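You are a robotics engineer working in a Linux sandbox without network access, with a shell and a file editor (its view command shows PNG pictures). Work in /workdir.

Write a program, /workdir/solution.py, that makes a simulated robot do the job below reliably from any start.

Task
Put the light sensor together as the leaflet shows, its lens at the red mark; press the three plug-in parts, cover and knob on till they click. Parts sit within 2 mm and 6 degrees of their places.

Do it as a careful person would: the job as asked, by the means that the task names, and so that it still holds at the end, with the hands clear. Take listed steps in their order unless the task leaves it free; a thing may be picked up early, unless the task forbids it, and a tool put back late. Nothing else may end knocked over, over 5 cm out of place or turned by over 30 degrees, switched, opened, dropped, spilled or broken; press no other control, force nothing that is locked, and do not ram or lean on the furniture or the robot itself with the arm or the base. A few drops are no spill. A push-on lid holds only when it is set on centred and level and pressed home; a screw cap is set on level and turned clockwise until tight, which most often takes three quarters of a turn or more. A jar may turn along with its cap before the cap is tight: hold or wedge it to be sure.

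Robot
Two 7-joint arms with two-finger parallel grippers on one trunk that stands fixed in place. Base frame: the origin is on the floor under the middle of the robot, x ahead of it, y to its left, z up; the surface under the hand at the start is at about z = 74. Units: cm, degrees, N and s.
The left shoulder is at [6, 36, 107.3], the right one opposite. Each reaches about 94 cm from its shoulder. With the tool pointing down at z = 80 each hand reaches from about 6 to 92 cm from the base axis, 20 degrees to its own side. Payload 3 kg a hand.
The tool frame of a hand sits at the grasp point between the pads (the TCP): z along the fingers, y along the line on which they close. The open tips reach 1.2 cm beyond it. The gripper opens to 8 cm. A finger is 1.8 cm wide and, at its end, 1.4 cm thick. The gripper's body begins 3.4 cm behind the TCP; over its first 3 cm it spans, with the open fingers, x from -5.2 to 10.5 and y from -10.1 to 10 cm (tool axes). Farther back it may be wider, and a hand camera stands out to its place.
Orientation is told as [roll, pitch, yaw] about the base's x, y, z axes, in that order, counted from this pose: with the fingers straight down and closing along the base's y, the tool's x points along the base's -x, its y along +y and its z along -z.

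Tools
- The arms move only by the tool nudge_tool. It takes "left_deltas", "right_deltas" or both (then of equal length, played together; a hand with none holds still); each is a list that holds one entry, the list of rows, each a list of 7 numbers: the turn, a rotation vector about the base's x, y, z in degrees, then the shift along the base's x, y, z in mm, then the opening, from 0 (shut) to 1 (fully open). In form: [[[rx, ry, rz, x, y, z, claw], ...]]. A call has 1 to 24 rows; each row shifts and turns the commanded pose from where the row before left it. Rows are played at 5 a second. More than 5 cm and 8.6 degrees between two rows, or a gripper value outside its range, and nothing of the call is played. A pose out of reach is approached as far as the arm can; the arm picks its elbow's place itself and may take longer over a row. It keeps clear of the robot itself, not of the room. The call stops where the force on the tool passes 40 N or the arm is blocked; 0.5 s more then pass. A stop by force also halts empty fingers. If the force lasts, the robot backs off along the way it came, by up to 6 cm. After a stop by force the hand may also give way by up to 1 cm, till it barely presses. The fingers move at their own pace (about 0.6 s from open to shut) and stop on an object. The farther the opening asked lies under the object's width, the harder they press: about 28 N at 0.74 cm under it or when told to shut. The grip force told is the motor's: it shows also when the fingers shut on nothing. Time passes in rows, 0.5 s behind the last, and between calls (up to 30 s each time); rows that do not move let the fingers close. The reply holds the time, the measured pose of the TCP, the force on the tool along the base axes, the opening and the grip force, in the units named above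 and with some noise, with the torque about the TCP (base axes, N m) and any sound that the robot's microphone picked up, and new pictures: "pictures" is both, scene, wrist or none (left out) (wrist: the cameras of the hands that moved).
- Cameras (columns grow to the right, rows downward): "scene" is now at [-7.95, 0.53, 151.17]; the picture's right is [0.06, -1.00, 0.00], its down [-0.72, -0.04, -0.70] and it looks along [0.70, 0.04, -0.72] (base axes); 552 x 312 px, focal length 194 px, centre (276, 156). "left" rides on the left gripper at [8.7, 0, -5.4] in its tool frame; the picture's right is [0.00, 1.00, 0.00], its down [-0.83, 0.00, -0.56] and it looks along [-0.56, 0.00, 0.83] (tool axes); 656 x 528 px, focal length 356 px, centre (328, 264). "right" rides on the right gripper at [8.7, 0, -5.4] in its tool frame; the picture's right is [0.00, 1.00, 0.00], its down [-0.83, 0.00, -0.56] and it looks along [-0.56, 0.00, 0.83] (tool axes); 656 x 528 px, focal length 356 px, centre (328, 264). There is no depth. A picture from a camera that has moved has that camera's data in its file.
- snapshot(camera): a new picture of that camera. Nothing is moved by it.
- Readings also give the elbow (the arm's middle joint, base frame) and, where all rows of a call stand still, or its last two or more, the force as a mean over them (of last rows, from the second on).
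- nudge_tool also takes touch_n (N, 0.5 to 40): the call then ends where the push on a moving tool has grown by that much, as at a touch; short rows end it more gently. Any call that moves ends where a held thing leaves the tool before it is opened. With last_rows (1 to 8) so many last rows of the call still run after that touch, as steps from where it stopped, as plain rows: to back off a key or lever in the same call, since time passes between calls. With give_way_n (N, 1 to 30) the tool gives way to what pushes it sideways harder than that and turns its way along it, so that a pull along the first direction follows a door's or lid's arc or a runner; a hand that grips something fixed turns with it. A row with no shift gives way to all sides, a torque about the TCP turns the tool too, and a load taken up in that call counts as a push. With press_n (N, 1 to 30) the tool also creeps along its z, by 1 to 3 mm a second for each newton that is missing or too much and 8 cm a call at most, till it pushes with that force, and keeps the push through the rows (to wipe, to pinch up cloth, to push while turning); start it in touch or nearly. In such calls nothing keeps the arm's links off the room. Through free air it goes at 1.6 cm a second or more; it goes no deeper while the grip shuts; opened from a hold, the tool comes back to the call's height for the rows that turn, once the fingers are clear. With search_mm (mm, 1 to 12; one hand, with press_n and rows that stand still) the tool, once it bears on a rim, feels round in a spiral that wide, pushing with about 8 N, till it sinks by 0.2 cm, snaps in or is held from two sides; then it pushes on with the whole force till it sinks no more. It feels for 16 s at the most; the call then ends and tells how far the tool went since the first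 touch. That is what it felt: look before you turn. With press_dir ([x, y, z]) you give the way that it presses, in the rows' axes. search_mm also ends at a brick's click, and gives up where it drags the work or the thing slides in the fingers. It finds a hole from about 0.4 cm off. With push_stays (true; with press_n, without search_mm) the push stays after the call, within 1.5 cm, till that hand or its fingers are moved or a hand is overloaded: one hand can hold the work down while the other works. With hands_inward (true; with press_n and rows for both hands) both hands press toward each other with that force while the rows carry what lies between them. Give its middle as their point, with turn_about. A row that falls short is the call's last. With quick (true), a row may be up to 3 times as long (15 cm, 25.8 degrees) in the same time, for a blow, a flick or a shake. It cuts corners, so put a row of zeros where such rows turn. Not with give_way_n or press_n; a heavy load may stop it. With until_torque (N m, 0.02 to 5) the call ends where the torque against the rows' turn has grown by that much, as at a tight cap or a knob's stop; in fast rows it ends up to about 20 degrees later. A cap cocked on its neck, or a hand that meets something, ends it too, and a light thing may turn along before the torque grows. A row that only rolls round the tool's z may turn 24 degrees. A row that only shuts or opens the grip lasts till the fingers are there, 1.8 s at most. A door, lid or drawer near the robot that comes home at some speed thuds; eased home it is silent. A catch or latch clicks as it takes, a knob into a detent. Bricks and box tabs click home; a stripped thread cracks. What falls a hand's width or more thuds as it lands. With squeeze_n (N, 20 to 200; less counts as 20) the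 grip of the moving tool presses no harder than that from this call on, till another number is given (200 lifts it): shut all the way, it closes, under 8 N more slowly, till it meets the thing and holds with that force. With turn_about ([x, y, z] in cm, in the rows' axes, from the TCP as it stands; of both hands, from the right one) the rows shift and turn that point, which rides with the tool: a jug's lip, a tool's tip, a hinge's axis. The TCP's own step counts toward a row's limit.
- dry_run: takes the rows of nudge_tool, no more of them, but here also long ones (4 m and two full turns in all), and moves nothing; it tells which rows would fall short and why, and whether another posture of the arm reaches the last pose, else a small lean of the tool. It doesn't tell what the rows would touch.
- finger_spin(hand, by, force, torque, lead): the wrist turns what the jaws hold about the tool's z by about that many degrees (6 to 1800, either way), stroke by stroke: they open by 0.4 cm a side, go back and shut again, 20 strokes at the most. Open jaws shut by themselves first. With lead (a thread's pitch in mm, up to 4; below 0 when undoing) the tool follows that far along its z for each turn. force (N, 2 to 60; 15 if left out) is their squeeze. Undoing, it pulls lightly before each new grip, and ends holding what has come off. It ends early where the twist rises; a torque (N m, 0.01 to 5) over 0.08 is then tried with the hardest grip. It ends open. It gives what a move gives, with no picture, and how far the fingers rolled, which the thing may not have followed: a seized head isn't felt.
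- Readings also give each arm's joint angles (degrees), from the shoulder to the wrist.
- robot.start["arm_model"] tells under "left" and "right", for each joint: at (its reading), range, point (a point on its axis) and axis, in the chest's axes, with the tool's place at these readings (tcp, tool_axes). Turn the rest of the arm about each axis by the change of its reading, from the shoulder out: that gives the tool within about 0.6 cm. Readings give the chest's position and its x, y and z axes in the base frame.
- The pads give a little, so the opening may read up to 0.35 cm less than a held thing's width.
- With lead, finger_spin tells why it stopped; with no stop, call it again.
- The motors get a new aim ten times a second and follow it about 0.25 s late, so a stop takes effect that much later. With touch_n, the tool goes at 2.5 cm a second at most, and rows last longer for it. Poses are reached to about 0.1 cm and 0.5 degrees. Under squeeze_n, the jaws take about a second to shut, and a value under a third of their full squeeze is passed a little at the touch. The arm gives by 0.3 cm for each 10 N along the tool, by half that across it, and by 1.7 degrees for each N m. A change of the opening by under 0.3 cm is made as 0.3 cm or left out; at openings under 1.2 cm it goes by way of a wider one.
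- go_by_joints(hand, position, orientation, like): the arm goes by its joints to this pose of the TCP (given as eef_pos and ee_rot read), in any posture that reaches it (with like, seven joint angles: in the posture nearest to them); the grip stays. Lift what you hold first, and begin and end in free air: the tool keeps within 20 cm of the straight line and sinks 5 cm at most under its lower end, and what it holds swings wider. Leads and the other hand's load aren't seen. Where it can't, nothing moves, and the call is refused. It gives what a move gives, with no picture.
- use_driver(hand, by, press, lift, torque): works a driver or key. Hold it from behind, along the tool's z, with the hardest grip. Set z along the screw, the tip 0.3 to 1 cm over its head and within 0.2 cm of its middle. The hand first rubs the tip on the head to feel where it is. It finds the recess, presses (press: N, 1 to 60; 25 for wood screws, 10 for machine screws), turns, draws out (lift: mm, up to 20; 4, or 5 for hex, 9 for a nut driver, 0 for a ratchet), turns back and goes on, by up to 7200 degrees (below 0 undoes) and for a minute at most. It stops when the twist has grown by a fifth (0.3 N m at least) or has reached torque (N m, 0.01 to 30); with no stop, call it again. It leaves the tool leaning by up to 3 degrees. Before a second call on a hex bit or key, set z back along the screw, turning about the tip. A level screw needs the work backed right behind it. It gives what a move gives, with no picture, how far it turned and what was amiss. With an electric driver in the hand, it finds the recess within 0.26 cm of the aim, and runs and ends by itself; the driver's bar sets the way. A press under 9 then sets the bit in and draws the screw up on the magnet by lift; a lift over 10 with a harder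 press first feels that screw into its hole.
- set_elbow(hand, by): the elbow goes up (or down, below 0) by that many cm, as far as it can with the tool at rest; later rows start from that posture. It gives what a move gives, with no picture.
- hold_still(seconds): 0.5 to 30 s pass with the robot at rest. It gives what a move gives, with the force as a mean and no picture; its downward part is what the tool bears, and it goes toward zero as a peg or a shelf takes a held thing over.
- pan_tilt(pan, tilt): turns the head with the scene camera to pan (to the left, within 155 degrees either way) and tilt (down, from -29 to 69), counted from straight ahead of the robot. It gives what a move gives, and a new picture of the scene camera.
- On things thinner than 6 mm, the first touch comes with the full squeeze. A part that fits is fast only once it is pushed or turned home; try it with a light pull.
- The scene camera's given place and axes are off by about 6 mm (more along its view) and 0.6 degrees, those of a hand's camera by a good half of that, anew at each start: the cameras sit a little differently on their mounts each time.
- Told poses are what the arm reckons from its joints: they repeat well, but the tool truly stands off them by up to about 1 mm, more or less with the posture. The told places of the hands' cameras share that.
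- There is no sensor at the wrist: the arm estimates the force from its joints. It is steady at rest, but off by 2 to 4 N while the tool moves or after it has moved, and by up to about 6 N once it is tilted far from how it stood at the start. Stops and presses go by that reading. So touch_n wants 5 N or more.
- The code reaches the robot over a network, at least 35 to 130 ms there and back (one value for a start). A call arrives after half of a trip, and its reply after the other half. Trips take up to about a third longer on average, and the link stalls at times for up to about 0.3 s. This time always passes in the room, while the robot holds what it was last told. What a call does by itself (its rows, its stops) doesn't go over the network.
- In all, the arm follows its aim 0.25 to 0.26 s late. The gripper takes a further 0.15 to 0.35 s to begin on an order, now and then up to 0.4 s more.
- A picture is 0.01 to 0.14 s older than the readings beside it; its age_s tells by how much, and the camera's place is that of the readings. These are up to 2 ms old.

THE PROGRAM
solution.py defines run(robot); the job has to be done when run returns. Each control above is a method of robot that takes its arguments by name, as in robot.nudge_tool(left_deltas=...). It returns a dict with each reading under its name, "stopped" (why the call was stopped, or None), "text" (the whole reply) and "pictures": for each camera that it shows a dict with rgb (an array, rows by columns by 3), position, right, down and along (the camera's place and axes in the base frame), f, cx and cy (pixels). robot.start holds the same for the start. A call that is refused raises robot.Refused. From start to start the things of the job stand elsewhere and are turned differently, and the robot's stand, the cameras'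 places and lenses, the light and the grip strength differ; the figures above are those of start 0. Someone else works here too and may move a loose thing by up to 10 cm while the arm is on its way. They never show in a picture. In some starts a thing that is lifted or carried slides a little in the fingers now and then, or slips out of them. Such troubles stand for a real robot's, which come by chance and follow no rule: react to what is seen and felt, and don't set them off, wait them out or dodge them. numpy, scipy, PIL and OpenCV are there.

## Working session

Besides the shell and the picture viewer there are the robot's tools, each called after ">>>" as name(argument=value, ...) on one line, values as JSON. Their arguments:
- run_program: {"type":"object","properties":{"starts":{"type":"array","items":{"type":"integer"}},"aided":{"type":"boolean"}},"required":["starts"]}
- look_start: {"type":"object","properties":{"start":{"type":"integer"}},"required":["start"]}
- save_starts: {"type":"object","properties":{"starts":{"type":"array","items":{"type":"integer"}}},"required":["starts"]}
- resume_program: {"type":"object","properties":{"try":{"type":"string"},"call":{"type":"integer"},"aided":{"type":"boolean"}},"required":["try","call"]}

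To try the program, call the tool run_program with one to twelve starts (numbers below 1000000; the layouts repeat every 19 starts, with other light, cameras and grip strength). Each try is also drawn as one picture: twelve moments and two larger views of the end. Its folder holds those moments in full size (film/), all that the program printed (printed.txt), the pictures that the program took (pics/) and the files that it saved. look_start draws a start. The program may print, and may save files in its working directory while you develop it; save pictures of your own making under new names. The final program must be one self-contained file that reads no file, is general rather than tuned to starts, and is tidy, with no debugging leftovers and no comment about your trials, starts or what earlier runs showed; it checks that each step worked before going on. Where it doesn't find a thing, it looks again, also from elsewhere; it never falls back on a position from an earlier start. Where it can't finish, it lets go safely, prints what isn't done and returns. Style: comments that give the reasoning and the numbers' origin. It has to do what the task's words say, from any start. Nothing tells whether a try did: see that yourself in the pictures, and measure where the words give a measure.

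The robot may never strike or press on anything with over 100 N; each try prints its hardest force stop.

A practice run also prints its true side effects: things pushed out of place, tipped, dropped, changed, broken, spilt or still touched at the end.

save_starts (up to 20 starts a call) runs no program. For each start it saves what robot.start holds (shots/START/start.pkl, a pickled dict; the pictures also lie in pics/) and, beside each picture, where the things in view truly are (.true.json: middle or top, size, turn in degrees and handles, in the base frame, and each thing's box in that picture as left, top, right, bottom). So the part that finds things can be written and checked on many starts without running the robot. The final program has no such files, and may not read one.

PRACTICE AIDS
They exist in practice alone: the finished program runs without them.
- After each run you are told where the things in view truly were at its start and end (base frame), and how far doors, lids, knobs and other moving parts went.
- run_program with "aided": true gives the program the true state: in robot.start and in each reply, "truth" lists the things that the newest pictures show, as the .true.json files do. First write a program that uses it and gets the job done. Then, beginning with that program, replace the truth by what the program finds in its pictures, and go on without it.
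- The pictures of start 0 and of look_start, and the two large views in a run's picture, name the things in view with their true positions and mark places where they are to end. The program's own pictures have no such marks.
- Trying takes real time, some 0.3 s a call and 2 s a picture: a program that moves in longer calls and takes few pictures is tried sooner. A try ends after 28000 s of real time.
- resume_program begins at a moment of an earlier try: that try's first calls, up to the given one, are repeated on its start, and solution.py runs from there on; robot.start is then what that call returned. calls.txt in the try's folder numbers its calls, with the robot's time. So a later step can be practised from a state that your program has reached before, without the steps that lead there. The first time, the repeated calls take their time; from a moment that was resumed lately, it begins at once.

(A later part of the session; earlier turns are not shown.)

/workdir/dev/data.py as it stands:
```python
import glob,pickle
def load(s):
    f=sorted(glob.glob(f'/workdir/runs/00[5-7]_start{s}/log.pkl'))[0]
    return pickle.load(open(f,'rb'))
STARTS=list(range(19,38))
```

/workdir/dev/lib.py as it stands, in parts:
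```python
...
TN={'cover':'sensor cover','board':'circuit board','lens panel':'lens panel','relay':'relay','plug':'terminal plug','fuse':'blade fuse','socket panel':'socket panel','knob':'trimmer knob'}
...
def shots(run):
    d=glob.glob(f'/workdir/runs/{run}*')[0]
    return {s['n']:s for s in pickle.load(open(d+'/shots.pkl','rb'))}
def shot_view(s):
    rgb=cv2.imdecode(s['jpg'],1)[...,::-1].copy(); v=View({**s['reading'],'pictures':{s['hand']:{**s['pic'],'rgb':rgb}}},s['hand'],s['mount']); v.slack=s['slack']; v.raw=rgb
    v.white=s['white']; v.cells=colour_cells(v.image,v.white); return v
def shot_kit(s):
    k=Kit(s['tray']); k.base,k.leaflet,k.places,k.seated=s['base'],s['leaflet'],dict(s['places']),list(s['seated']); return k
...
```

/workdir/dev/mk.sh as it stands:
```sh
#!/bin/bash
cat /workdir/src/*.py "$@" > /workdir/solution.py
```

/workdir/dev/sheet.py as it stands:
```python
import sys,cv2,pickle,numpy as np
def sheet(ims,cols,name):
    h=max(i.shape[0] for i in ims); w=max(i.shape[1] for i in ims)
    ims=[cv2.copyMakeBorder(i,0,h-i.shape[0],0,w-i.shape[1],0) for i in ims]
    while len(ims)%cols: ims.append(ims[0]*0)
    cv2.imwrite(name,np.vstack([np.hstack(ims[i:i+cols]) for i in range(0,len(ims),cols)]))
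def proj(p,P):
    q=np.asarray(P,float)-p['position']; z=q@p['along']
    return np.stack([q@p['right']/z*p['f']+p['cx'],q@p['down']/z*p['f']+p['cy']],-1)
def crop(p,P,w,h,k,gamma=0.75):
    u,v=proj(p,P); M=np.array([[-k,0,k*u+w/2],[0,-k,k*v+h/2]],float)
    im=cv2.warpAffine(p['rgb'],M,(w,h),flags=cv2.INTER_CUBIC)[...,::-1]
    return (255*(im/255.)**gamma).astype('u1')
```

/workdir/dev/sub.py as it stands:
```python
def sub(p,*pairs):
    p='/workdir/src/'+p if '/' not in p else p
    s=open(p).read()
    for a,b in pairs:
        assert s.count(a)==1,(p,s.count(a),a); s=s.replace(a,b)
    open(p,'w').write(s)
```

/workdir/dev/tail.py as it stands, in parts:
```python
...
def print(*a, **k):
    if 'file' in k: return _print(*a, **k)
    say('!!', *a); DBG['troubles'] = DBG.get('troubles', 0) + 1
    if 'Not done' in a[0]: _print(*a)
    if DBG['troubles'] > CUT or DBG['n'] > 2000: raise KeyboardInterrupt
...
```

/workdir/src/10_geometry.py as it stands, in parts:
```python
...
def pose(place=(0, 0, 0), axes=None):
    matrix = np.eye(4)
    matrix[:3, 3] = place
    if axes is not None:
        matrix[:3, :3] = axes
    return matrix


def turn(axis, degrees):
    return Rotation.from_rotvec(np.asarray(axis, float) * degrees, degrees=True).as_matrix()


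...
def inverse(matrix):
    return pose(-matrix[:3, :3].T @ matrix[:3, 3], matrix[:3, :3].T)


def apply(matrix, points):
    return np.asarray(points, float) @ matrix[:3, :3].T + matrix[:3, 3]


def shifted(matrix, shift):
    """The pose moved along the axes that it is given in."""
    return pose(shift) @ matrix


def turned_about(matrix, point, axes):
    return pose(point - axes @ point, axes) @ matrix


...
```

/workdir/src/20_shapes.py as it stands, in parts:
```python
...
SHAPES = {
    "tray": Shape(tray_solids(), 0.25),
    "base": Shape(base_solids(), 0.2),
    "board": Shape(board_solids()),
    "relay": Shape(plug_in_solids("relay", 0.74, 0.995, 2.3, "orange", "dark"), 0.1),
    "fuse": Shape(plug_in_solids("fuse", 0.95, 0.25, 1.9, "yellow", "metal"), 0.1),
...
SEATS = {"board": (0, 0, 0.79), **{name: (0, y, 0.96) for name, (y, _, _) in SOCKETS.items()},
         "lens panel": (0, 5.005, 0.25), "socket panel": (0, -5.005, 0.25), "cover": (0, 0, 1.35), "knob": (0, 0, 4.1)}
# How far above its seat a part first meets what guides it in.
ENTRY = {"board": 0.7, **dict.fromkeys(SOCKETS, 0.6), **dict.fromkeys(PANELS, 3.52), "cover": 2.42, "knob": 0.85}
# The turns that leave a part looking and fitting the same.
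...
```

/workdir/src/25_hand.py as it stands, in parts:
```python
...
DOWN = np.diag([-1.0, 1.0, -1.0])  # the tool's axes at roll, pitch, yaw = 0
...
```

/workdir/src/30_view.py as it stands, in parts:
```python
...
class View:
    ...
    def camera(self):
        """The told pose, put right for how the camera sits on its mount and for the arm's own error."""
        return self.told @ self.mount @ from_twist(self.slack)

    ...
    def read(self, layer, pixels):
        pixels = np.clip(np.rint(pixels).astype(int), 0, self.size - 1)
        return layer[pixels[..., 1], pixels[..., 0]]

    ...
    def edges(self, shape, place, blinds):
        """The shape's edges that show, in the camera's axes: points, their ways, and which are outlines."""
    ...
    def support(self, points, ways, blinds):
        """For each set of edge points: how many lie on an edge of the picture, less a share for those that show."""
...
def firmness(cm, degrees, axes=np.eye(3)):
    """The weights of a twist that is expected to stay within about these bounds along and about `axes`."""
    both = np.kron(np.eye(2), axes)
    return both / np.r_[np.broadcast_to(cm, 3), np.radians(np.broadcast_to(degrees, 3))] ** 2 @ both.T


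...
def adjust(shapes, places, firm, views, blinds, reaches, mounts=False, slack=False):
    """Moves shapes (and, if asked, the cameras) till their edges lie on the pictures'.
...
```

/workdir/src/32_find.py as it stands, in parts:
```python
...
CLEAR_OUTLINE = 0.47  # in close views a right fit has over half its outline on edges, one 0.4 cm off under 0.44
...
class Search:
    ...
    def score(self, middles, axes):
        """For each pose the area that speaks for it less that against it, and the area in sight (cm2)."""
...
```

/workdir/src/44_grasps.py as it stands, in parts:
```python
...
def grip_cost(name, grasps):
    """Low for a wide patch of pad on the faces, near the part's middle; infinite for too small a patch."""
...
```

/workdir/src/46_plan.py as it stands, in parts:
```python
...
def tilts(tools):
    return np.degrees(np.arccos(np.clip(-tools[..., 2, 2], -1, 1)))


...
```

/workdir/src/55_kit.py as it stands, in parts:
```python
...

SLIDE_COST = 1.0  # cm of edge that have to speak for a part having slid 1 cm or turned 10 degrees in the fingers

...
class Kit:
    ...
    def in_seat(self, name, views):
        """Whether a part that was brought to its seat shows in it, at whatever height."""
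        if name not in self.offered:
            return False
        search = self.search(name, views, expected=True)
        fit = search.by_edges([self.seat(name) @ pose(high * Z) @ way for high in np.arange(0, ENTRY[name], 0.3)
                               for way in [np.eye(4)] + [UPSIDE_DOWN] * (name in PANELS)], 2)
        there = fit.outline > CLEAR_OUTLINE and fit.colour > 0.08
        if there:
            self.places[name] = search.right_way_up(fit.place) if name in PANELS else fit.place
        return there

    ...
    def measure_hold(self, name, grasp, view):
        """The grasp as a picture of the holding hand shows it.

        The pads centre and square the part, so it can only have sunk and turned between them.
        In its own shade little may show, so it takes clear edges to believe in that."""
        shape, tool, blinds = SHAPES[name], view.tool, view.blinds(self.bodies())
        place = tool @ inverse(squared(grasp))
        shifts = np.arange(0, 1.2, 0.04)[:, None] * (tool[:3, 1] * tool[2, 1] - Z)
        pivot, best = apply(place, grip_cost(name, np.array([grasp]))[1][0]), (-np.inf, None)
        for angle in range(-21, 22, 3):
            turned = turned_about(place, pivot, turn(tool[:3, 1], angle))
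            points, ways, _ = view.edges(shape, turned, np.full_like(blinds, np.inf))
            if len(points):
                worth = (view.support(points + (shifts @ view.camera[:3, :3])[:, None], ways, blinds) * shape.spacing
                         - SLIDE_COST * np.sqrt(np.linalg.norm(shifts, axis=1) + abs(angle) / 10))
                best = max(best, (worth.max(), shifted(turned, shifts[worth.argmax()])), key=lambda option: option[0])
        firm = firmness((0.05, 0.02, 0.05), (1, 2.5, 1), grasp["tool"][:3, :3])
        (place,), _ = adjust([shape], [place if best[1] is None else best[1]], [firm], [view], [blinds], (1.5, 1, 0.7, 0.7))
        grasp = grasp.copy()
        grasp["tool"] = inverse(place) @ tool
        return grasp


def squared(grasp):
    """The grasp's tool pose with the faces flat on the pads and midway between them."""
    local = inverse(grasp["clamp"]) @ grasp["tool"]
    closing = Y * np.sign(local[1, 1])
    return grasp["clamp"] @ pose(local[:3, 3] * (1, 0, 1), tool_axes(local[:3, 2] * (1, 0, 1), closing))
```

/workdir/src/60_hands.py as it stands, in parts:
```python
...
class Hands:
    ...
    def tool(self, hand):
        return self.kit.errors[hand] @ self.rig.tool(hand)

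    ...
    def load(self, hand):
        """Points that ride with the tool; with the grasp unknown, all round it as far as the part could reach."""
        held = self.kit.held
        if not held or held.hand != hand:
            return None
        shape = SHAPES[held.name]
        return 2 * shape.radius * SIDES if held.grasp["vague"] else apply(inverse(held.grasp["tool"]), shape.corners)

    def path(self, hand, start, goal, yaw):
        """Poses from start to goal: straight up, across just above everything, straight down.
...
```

View /workdir/dev/o.png

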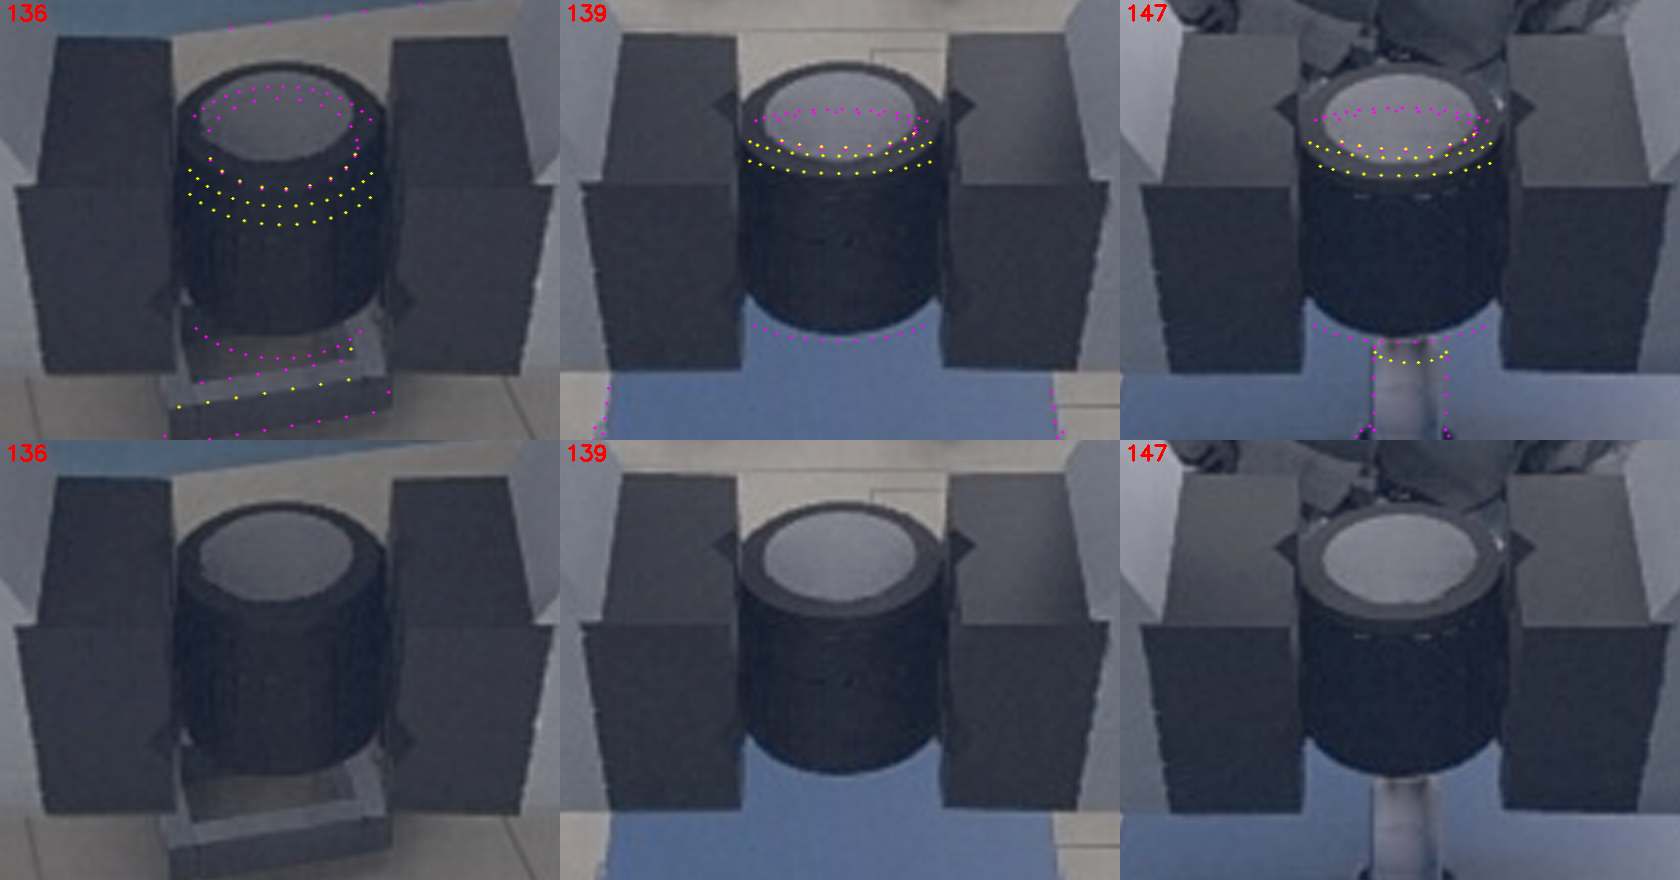

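```bash
cd /workdir/dev; cat > h2.py <<'E'
from lib import *
for run in sys.argv[1:]:
    S=shots(run); last=None
    for n,s in S.items():
        if not s['held'] or s['held'][1]!=s['hand']: continue
        name,h,g=s['held']; t=[x for x in s['reading'].get('truth',[]) if x['name']==TN[name]]
        if not t or g['vague']: continue
        v=shot_view(s); P=v.tool@inverse(g['tool']); e=np.array(t[0]['centre'])-apply(P,SHAPES[name].middle); dt=t[0].get('tilt',0)-tilts(P@pose(axes=DOWN))
        if np.abs(e-(.06,0,.03)).max()>.2 or abs(dt)>4: print(run[-2:],n,name[:5],'truth-believed',e.round(2),'tool',(v.tool[:3,:3].T@e).round(2),f'tilt {dt:.0f} tooltilt {tilts(v.tool):.0f}',s['reading'][h+'_grip_width'],round(g['width'],2))
E
python h2.py 013_start19 013_start22 013_start24 013_start25 013_start31 013_start32 015_start31 | sed 's/  */ /g'
```

```text
19 299 fuse truth-believed [-0.03 0.03 0.25] tool [ 0.09 0.04 -0.23] tilt -9 tooltilt 15 1.8 1.9
19 335 fuse truth-believed [0.08 0.02 0.13] tool [ 0.08 -0.01 -0.13] tilt 7 tooltilt 0 1.8 1.9
19 364 fuse truth-believed [0.05 0.06 0.22] tool [-0.02 0.01 -0.23] tilt -15 tooltilt 15 1.78 1.9
22 338 fuse truth-believed [ 0.12 -0.03 0.8 ] tool [ 0.34 0.1 -0.73] tilt -0 tooltilt 30 1.78 1.9
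22 342 fuse truth-believed [ 0.04 -0.66 0.2 ] tool [ 0.49 -0.05 -0.47] tilt 9 tooltilt 35 1.78 1.9
22 354 fuse truth-believed [ 0.03 -0.63 0.11] tool [ 0.5 -0.08 -0.39] tilt 9 tooltilt 35 1.78 1.9
22 357 fuse truth-believed [ 0.04 -0.53 0.19] tool [ 0.43 -0.04 -0.36] tilt 10 tooltilt 32 1.78 1.9
22 369 fuse truth-believed [ 0.05 -0.59 0.19] tool [ 0.49 -0.05 -0.39] tilt 10 tooltilt 32 1.78 1.9
24 469 plug truth-believed [-0.02 -0.04 0.07] tool [ 0.04 0.04 -0.06] tilt -9 tooltilt 15 1.98 2.02
24 472 plug truth-believed [ 2.95 -1.22 -4.27] tool [ 2.21 -1.55 4.59] tilt 0 tooltilt 6 0.0 2.02
24 609 lens truth-believed [ 1.31 3.94 -4.74] tool [-1.28 3.91 4.77] tilt 71 tooltilt 1 0.0 0.3
24 687 lens truth-believed [ 0.04 -0.2 -0.02] tool [ 0.19 -0.04 0.08] tilt -0 tooltilt 17 3.81 3.88
25 949 socke truth-believed [0.09 0.2 0.1 ] tool [-0.04 -0. -0.24] tilt 2 tooltilt 76 3.8 3.88
25 1083 socke truth-believed [ 0.14 -0.04 0.11] tool [-0.14 0.06 -0.1 ] tilt 84 tooltilt 60 3.78 3.88
25 1108 socke truth-believed [0.09 0.03 0.03] tool [-0.04 0.08 -0.04] tilt 84 tooltilt 60 0.22 0.3
25 1112 socke truth-believed [ 0.01 -0. 0.11] tool [ 0.02 -0. -0.11] tilt 179 tooltilt 15 0.22 0.3
25 1120 socke truth-believed [0.07 0.03 0.08] tool [-0.04 0.03 -0.09] tilt 180 tooltilt 15 0.22 0.3
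25 1136 socke truth-believed [0.07 0.01 0.16] tool [-0.03 0.01 -0.17] tilt 180 tooltilt 15 0.22 0.3
31 167 relay truth-believed [ 0.04 -0.12 0.16] tool [-0.16 0.03 -0.13] tilt -8 tooltilt 15 1.94 1.99
31 170 relay truth-believed [ 0.19 -0.14 0.1 ] tool [-0.24 0.08 0.03] tilt -6 tooltilt 59 1.94 1.99
31 260 fuse truth-believed [0.06 0.03 0.19] tool [ 0.03 -0.06 -0.19] tilt 9 tooltilt 0 1.79 1.9
31 331 fuse truth-believed [0.01 0.04 0.23] tool [ 0.08 0.03 -0.22] tilt 2 tooltilt 15 1.79 1.9
31 400 fuse truth-believed [-0.02 -0.02 0.24] tool [ 0.06 -0.03 -0.23] tilt 2 tooltilt 15 1.79 1.9
31 425 fuse truth-believed [ 0.15 -0.02 0.18] tool [-0.13 0.07 -0.18] tilt -21 tooltilt 0 1.79 1.9
31 428 fuse truth-believed [ 0.19 -0.1 0.16] tool [-0.24 0.08 -0.08] tilt -16 tooltilt 55 1.79 1.9
31 557 plug truth-believed [ 0.03 -0.18 0.01] tool [-0.07 0.17 -0.03] tilt -6 tooltilt 15 1.98 2.02
31 650 lens truth-believed [ 0.89 -0.38 -6.28] tool [-1.14 3.11 5.42] tilt -18 tooltilt 30 0.0 3.88
32 202 fuse truth-believed [-0.08 -0.04 0.16] tool [-0.02 0.06 -0.17] tilt -9 tooltilt 15 1.8 1.9
32 206 fuse truth-believed [0.04 0.2 0.15] tool [ 0.01 -0.04 -0.25] tilt -7 tooltilt 56 1.8 1.9
32 219 fuse truth-believed [0.03 0.21 0.16] tool [ 0.02 -0.05 -0.26] tilt -5 tooltilt 56 1.8 1.9
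32 222 fuse truth-believed [-0. 0.15 0.08] tool [ 0.05 -0.04 -0.16] tilt -5 tooltilt 56 1.8 1.9
32 235 fuse truth-believed [-0.03 0.14 0.1 ] tool [ 0.04 -0.07 -0.15] tilt -4 tooltilt 56 1.8 1.9
32 330 fuse truth-believed [0. 0.11 0.27] tool [ 0.23 0.02 -0.18] tilt 0 tooltilt 30 1.8 1.9
32 334 fuse truth-believed [ 0.04 -0.27 0.05] tool [ 0.15 -0.01 -0.24] tilt 0 tooltilt 52 1.8 1.9
32 454 plug truth-believed [ 0.06 -0.08 0.21] tool [ 0.15 -0.03 -0.17] tilt 23 tooltilt 15 1.97 2.02
32 691 socke truth-believed [-0.07 -0.03 -0.03] tool [ 0.03 -0.07 0.02] tilt -99 tooltilt 4 3.81 3.88
32 695 socke truth-believed [-0.1 -0.08 0.02] tool [0. 0.1 0.09] tilt 39 tooltilt 71 3.81 3.88
32 708 socke truth-believed [-0.13 -0.01 0.02] tool [-0.04 0.12 0.03] tilt 39 tooltilt 71 3.81 3.88
32 711 socke truth-believed [-0.08 0.07 -0.01] tool [-0.05 0.07 -0.05] tilt 77 tooltilt 90 3.81 3.88
32 731 socke truth-believed [-0.03 -0.08 0.1 ] tool [-0.06 -0. -0.12] tilt 76 tooltilt 52 0.2 0.3
32 734 socke truth-believed [ 0.02 -0.06 0.02] tool [ 0.02 0.06 -0.02] tilt 179 tooltilt 1 0.2 0.3
32 738 socke truth-believed [ 0.01 -0.1 0.07] tool [ 0.01 0.09 -0.07] tilt 179 tooltilt 1 0.2 0.3
31 43 cover truth-believed [-1.73 -3.39 -4.58] tool [3.79 0.27 4.58] tilt 9 tooltilt 0 0.0 5.2
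31 136 knob truth-believed [0.08 0.03 0.26] tool [-0.07 0.04 -0.26] tilt 2 tooltilt 0 1.52 1.62
31 139 knob truth-believed [0.07 0.05 0.16] tool [-0.04 -0.07 -0.16] tilt -17 tooltilt 1 1.48 1.62
31 147 knob truth-believed [0.01 0.01 0.15] tool [-0.06 -0.01 -0.14] tilt 18 tooltilt 20 1.48 1.62
31 161 knob truth-believed [ 0.05 -0.03 0.21] tool [-0.04 -0.05 -0.2 ] tilt 17 tooltilt 18 1.48 1.62
```

```bash
cd /workdir; cat > /tmp/ed.py <<'E'
exec(open('/workdir/dev/sub.py').read())
sub('55_kit.py',
('''        The pads centre and square the part, so it can only have sunk and turned between them.
''','''        The pads centre and square the part, so it can only have sunk, been drawn in, and turned between them.
'''),
('''        shifts = np.arange(0, 1.2, 0.04)[:, None] * (tool[:3, 1] * tool[2, 1] - Z)
''','''        shifts = np.vstack([np.arange(0, 1.2, 0.04)[:, None] * (tool[:3, 1] * tool[2, 1] - Z),
                            np.arange(0.04, 0.9, 0.04)[:, None] * -tool[:3, 2]])
'''))
sub('20_shapes.py',('"cover": (0, 0, 1.35), "knob": (0, 0, 4.1)','"cover": (0, 0, 1.39), "knob": (0, 0, 4.2)'))
E
python /tmp/ed.py; cd dev; cat > h3.py <<'E'
# re-measures all logged holds in sequence
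from lib import *
if not os.path.exists('holds.pkl'):
    H=[]
    for run in '013_start19 013_start22 013_start24 013_start25 013_start31 013_start32 015_start31'.split():
        for n,s in shots(run).items():
            if s['held'] and s['held'][1]==s['hand'] and not s['held'][2]['vague'] and s['reading'][s['hand']+'_grip_width']>.05 and any(x['name']==TN[s['held'][0]] for x in s['reading'].get('truth',[])) and not (run=='013_start19' and n>725): H.append((run,n,s))
    pickle.dump(H,open('holds.pkl','wb'))
H=pickle.load(open('holds.pkl','rb')); E=[]; prev=None
for run,n,s in H:
    name,h,g=s['held']; v=shot_view(s); t=[x for x in s['reading']['truth'] if x['name']==TN[name]][0]
    key=(run,name,h,int(g['way'])); g0=prev[1] if prev and prev[0]==key and n-prev[2]<30 else g
    if (run,n)==('015_start31',139): g0=prev[1]
    g2=shot_kit(s).measure_hold(name,g0,v); prev=(key,g2,n); row=[]
    for gg in (g,g2):
        P=v.tool@inverse(gg['tool']); e=np.array(t['centre'])-apply(P,SHAPES[name].middle); tl=tilts(P@pose(axes=DOWN)); dt=t.get('tilt',0)-tl
        if abs(dt)>30: dt=0
        row+=[np.linalg.norm((v.tool[:3,:3].T@(e-(.05,0,.03)))[::2]),abs(dt)]
    E.append(row)
    if 'v' in sys.argv and (row[2]>.22 or row[3]>4): print(run[-2:],n,name[:5],np.round(row,2),(v.tool[:3,:3].T@e).round(2))
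E=np.array(E); print(len(E),E.mean(0),(E>(.22,4,.22,4)).sum(0))
E
OMP_NUM_THREADS=1 python h3.py v | sed 's/  */ /g'
```

```text
19 691 lens [0.05 0.4 0.47 2.48] [ 0.42 -0.04 -0.32]
19 694 lens [0.06 0.03 0.46 1.91] [ 0.42 -0.05 -0.28]
22 338 fuse [0.77 0. 0.37 1.89] [ 0.34 0.1 -0.17]
22 342 fuse [0.68 8.99 0.28 1.26] [ 0.17 -0.05 -0.24]
22 354 fuse [0.63 9.23 0.24 1.93] [ 0.18 -0.08 -0.17]
22 369 fuse [0.61 9.75 0.22 1.85] [ 0.16 -0.04 -0.17]
22 669 lens [0.04 1.91 0.09 7.01] [ 0.07 0. -0.11]
24 150 relay [0.15 1.38 0.25 0.52] [-0.19 0.06 0.13]
24 158 relay [0.16 1.84 0.23 0.32] [-0.18 0.02 0.11]
24 687 lens [0.21 0.33 0.22 0.33] [ 0.19 -0.04 0.1 ]
25 274 fuse [0.26 2.55 0.25 2.5 ] [ 0.24 0.1 -0.12]
25 507 lens [0.11 0.23 0.25 0.62] [-0.28 0.02 -0.09]
31 425 fuse [ 0.17 21.3 0.17 21.48] [-0.13 0.07 -0.17]
32 330 fuse [0.27 0.39 0.3 0.4 ] [ 0.26 0.02 -0.2 ]
32 334 fuse [0.27 0.28 0.3 0.39] [ 0.17 -0.01 -0.25]
32 350 fuse [0.19 1.01 0.22 1.9 ] [ 0.16 -0.05 -0.17]
32 454 plug [ 0.19 22.67 0.19 23.57] [ 0.15 -0.03 -0.17]
261 [0.101 1.46 0.091 0.761] [12 23 14 3]
```

```bash
cd /workdir/dev; cat > h4.py <<'E'
from lib import *
import re
H=pickle.load(open('holds.pkl','rb')); TW={}
for run in {h[0] for h in H}:
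    for l in open(f'/workdir/runs/{run}/log.txt'):
        m=re.match(r' *(\d+) +hold [a-z ]+\[([^\]]*)\]',l)
        if m: TW[run,int(m[1])]=np.array(m[2].split(),float)
def measure(self,name,grasp,view,lam,cost,upc):
    shape, tool, search = SHAPES[name], view.tool, self.search(name,[view],True); blinds=search.sights[0][1]
    place = tool @ inverse(squared(grasp))
    shifts = np.vstack([np.arange(0, 1.2, 0.04)[:, None] * (tool[:3, 1] * tool[2, 1] - Z), np.arange(0.04, 0.9, 0.04)[:, None] * -tool[:3, 2]])
    pivot, best = apply(place, grip_cost(name, np.array([grasp]))[1][0]), (-np.inf, None)
    for angle in range(-21, 22, 3):
        turned = turned_about(place, pivot, turn(tool[:3, 1], angle))
        points, ways, _ = view.edges(shape, turned, np.full_like(blinds, np.inf))
        if len(points):
            worth = (view.support(points + (shifts @ view.camera[:3, :3])[:, None], ways, blinds) * shape.spacing
                     - cost * np.sqrt(np.linalg.norm(shifts, axis=1)*np.r_[[1]*30,[upc]*22] + abs(angle) / 10))
            if lam:
                g,sn=search.score(apply(turned,search.pivot)+shifts,np.tile(turned[:3,:3],(len(shifts),1,1))); worth+=lam*(g-sn*.5)
            best = max(best, (worth.max(), shifted(turned, shifts[worth.argmax()])), key=lambda option: option[0])
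    firm = firmness((0.05, 0.02, 0.05), (1, 2.5, 1), grasp["tool"][:3, :3])
    (place,), _ = adjust([shape], [place if best[1] is None else best[1]], [firm], [view], [blinds], (1.5, 1, 0.7, 0.7))
    grasp = grasp.copy(); grasp["tool"] = inverse(place) @ tool
    return grasp
V=[shot_view(s) for _,_,s in H]
for par in eval(sys.argv[1]):
  E=[]; prev=None; bad=[]
  for (run,n,s),v in zip(H,V):
    name,h,g=s['held']; t=[x for x in s['reading']['truth'] if x['name']==TN[name]][0]
    key=(run,name,h,int(g['way']))
    if prev and prev[0]==key and n-prev[2]<30: g0=prev[1]
    else: g0=g.copy(); w=TW[run,n]; g0['tool']=g['tool']@inverse(pose(w[:3],turn(w[3:],1)))
    g2=measure(shot_kit(s),name,g0,v,*par); prev=(key,g2,n)
    P=v.tool@inverse(g2['tool']); e=np.array(t['centre'])-apply(P,SHAPES[name].middle); dt=t.get('tilt',0)-tilts(P@pose(axes=DOWN))
    E.append([np.linalg.norm((v.tool[:3,:3].T@(e-(.05,0,.03)))[::2]),abs(dt)*(abs(dt)<30)])
    if E[-1][0]>.25 or E[-1][1]>4: bad.append(f'{run[-2:]}/{n}{name[0]}:{E[-1][0]:.2f},{E[-1][1]:.0f}')
  E=np.array(E); print(par,E.mean(0),(E>(.22,4)).sum(0),*bad,flush=True)
E
export OMP_NUM_THREADS=1; (python h4.py "[(0,1,1),(0,1.5,1),(0,1,3)]" > /tmp/a.txt 2>&1 & python h4.py "[(1,1,1),(2,1.5,1),(0.5,1,2)]" > /tmp/b.txt 2>&1; wait); cat /tmp/a.txt /tmp/b.txt | cut -c1-420
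```

```text
(0, 1, 1) [0.089 0.547] [11  1] 19/691l:0.49,3 19/694l:0.47,2 24/150r:0.28,2 24/158r:0.25,0 25/127r:0.13,4 32/330f:0.31,1 32/334f:0.31,0
(0, 1.5, 1) [0.086 0.53 ] [8 0] 19/691l:0.40,2 19/694l:0.37,1 24/150r:0.28,2 24/158r:0.25,0 25/507l:0.25,1 32/330f:0.28,0 32/334f:0.28,0
(0, 1, 3) [0.088 0.556] [11  1] 19/691l:0.48,3 19/694l:0.46,2 24/150r:0.28,0 24/158r:0.25,0 25/127r:0.13,4 32/330f:0.31,1 32/334f:0.31,0
(1, 1, 1) [0.099 0.813] [13  4] 19/691l:0.40,2 19/694l:0.37,1 24/150r:0.28,0 24/158r:0.25,0 25/991s:0.86,18 25/1015s:0.94,21 25/1018s:0.87,19 25/1044s:0.87,19 32/330f:0.31,1 32/334f:0.31,0
(2, 1.5, 1) [0.101 0.902] [13  7] 19/691l:0.40,2 19/694l:0.37,1 22/930s:0.15,5 22/938s:0.13,5 25/507l:0.35,13 25/991s:0.86,18 25/1015s:0.93,20 25/1018s:0.89,19 25/1044s:0.91,19 32/330f:0.31,1 32/334f:0.31,0
(0.5, 1, 2) [0.086 0.532] [9 1] 19/691l:0.40,2 19/694l:0.37,1 24/150r:0.28,0 24/158r:0.25,0 25/127r:0.13,4 32/330f:0.31,1 32/334f:0.31,0
```

```bash
cd /workdir; cat > /tmp/ed.py <<'E'
exec(open('/workdir/dev/sub.py').read())
sub('55_kit.py',('SLIDE_COST = 1.0 ','SLIDE_COST = 1.5 '),('fit.outline > CLEAR_OUTLINE and fit.colour > 0.08','fit.outline > CLEAR_OUTLINE and fit.colour > -0.1'))
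sub('20_shapes.py',('"cover": 2.42, "knob": 0.85','"cover": 2.4, "knob": 0.8'))
E
python /tmp/ed.py; dev/mk.sh dev/tail.py && python -c "import solution" && rm -f log.txt
```

```text
(no output)
```

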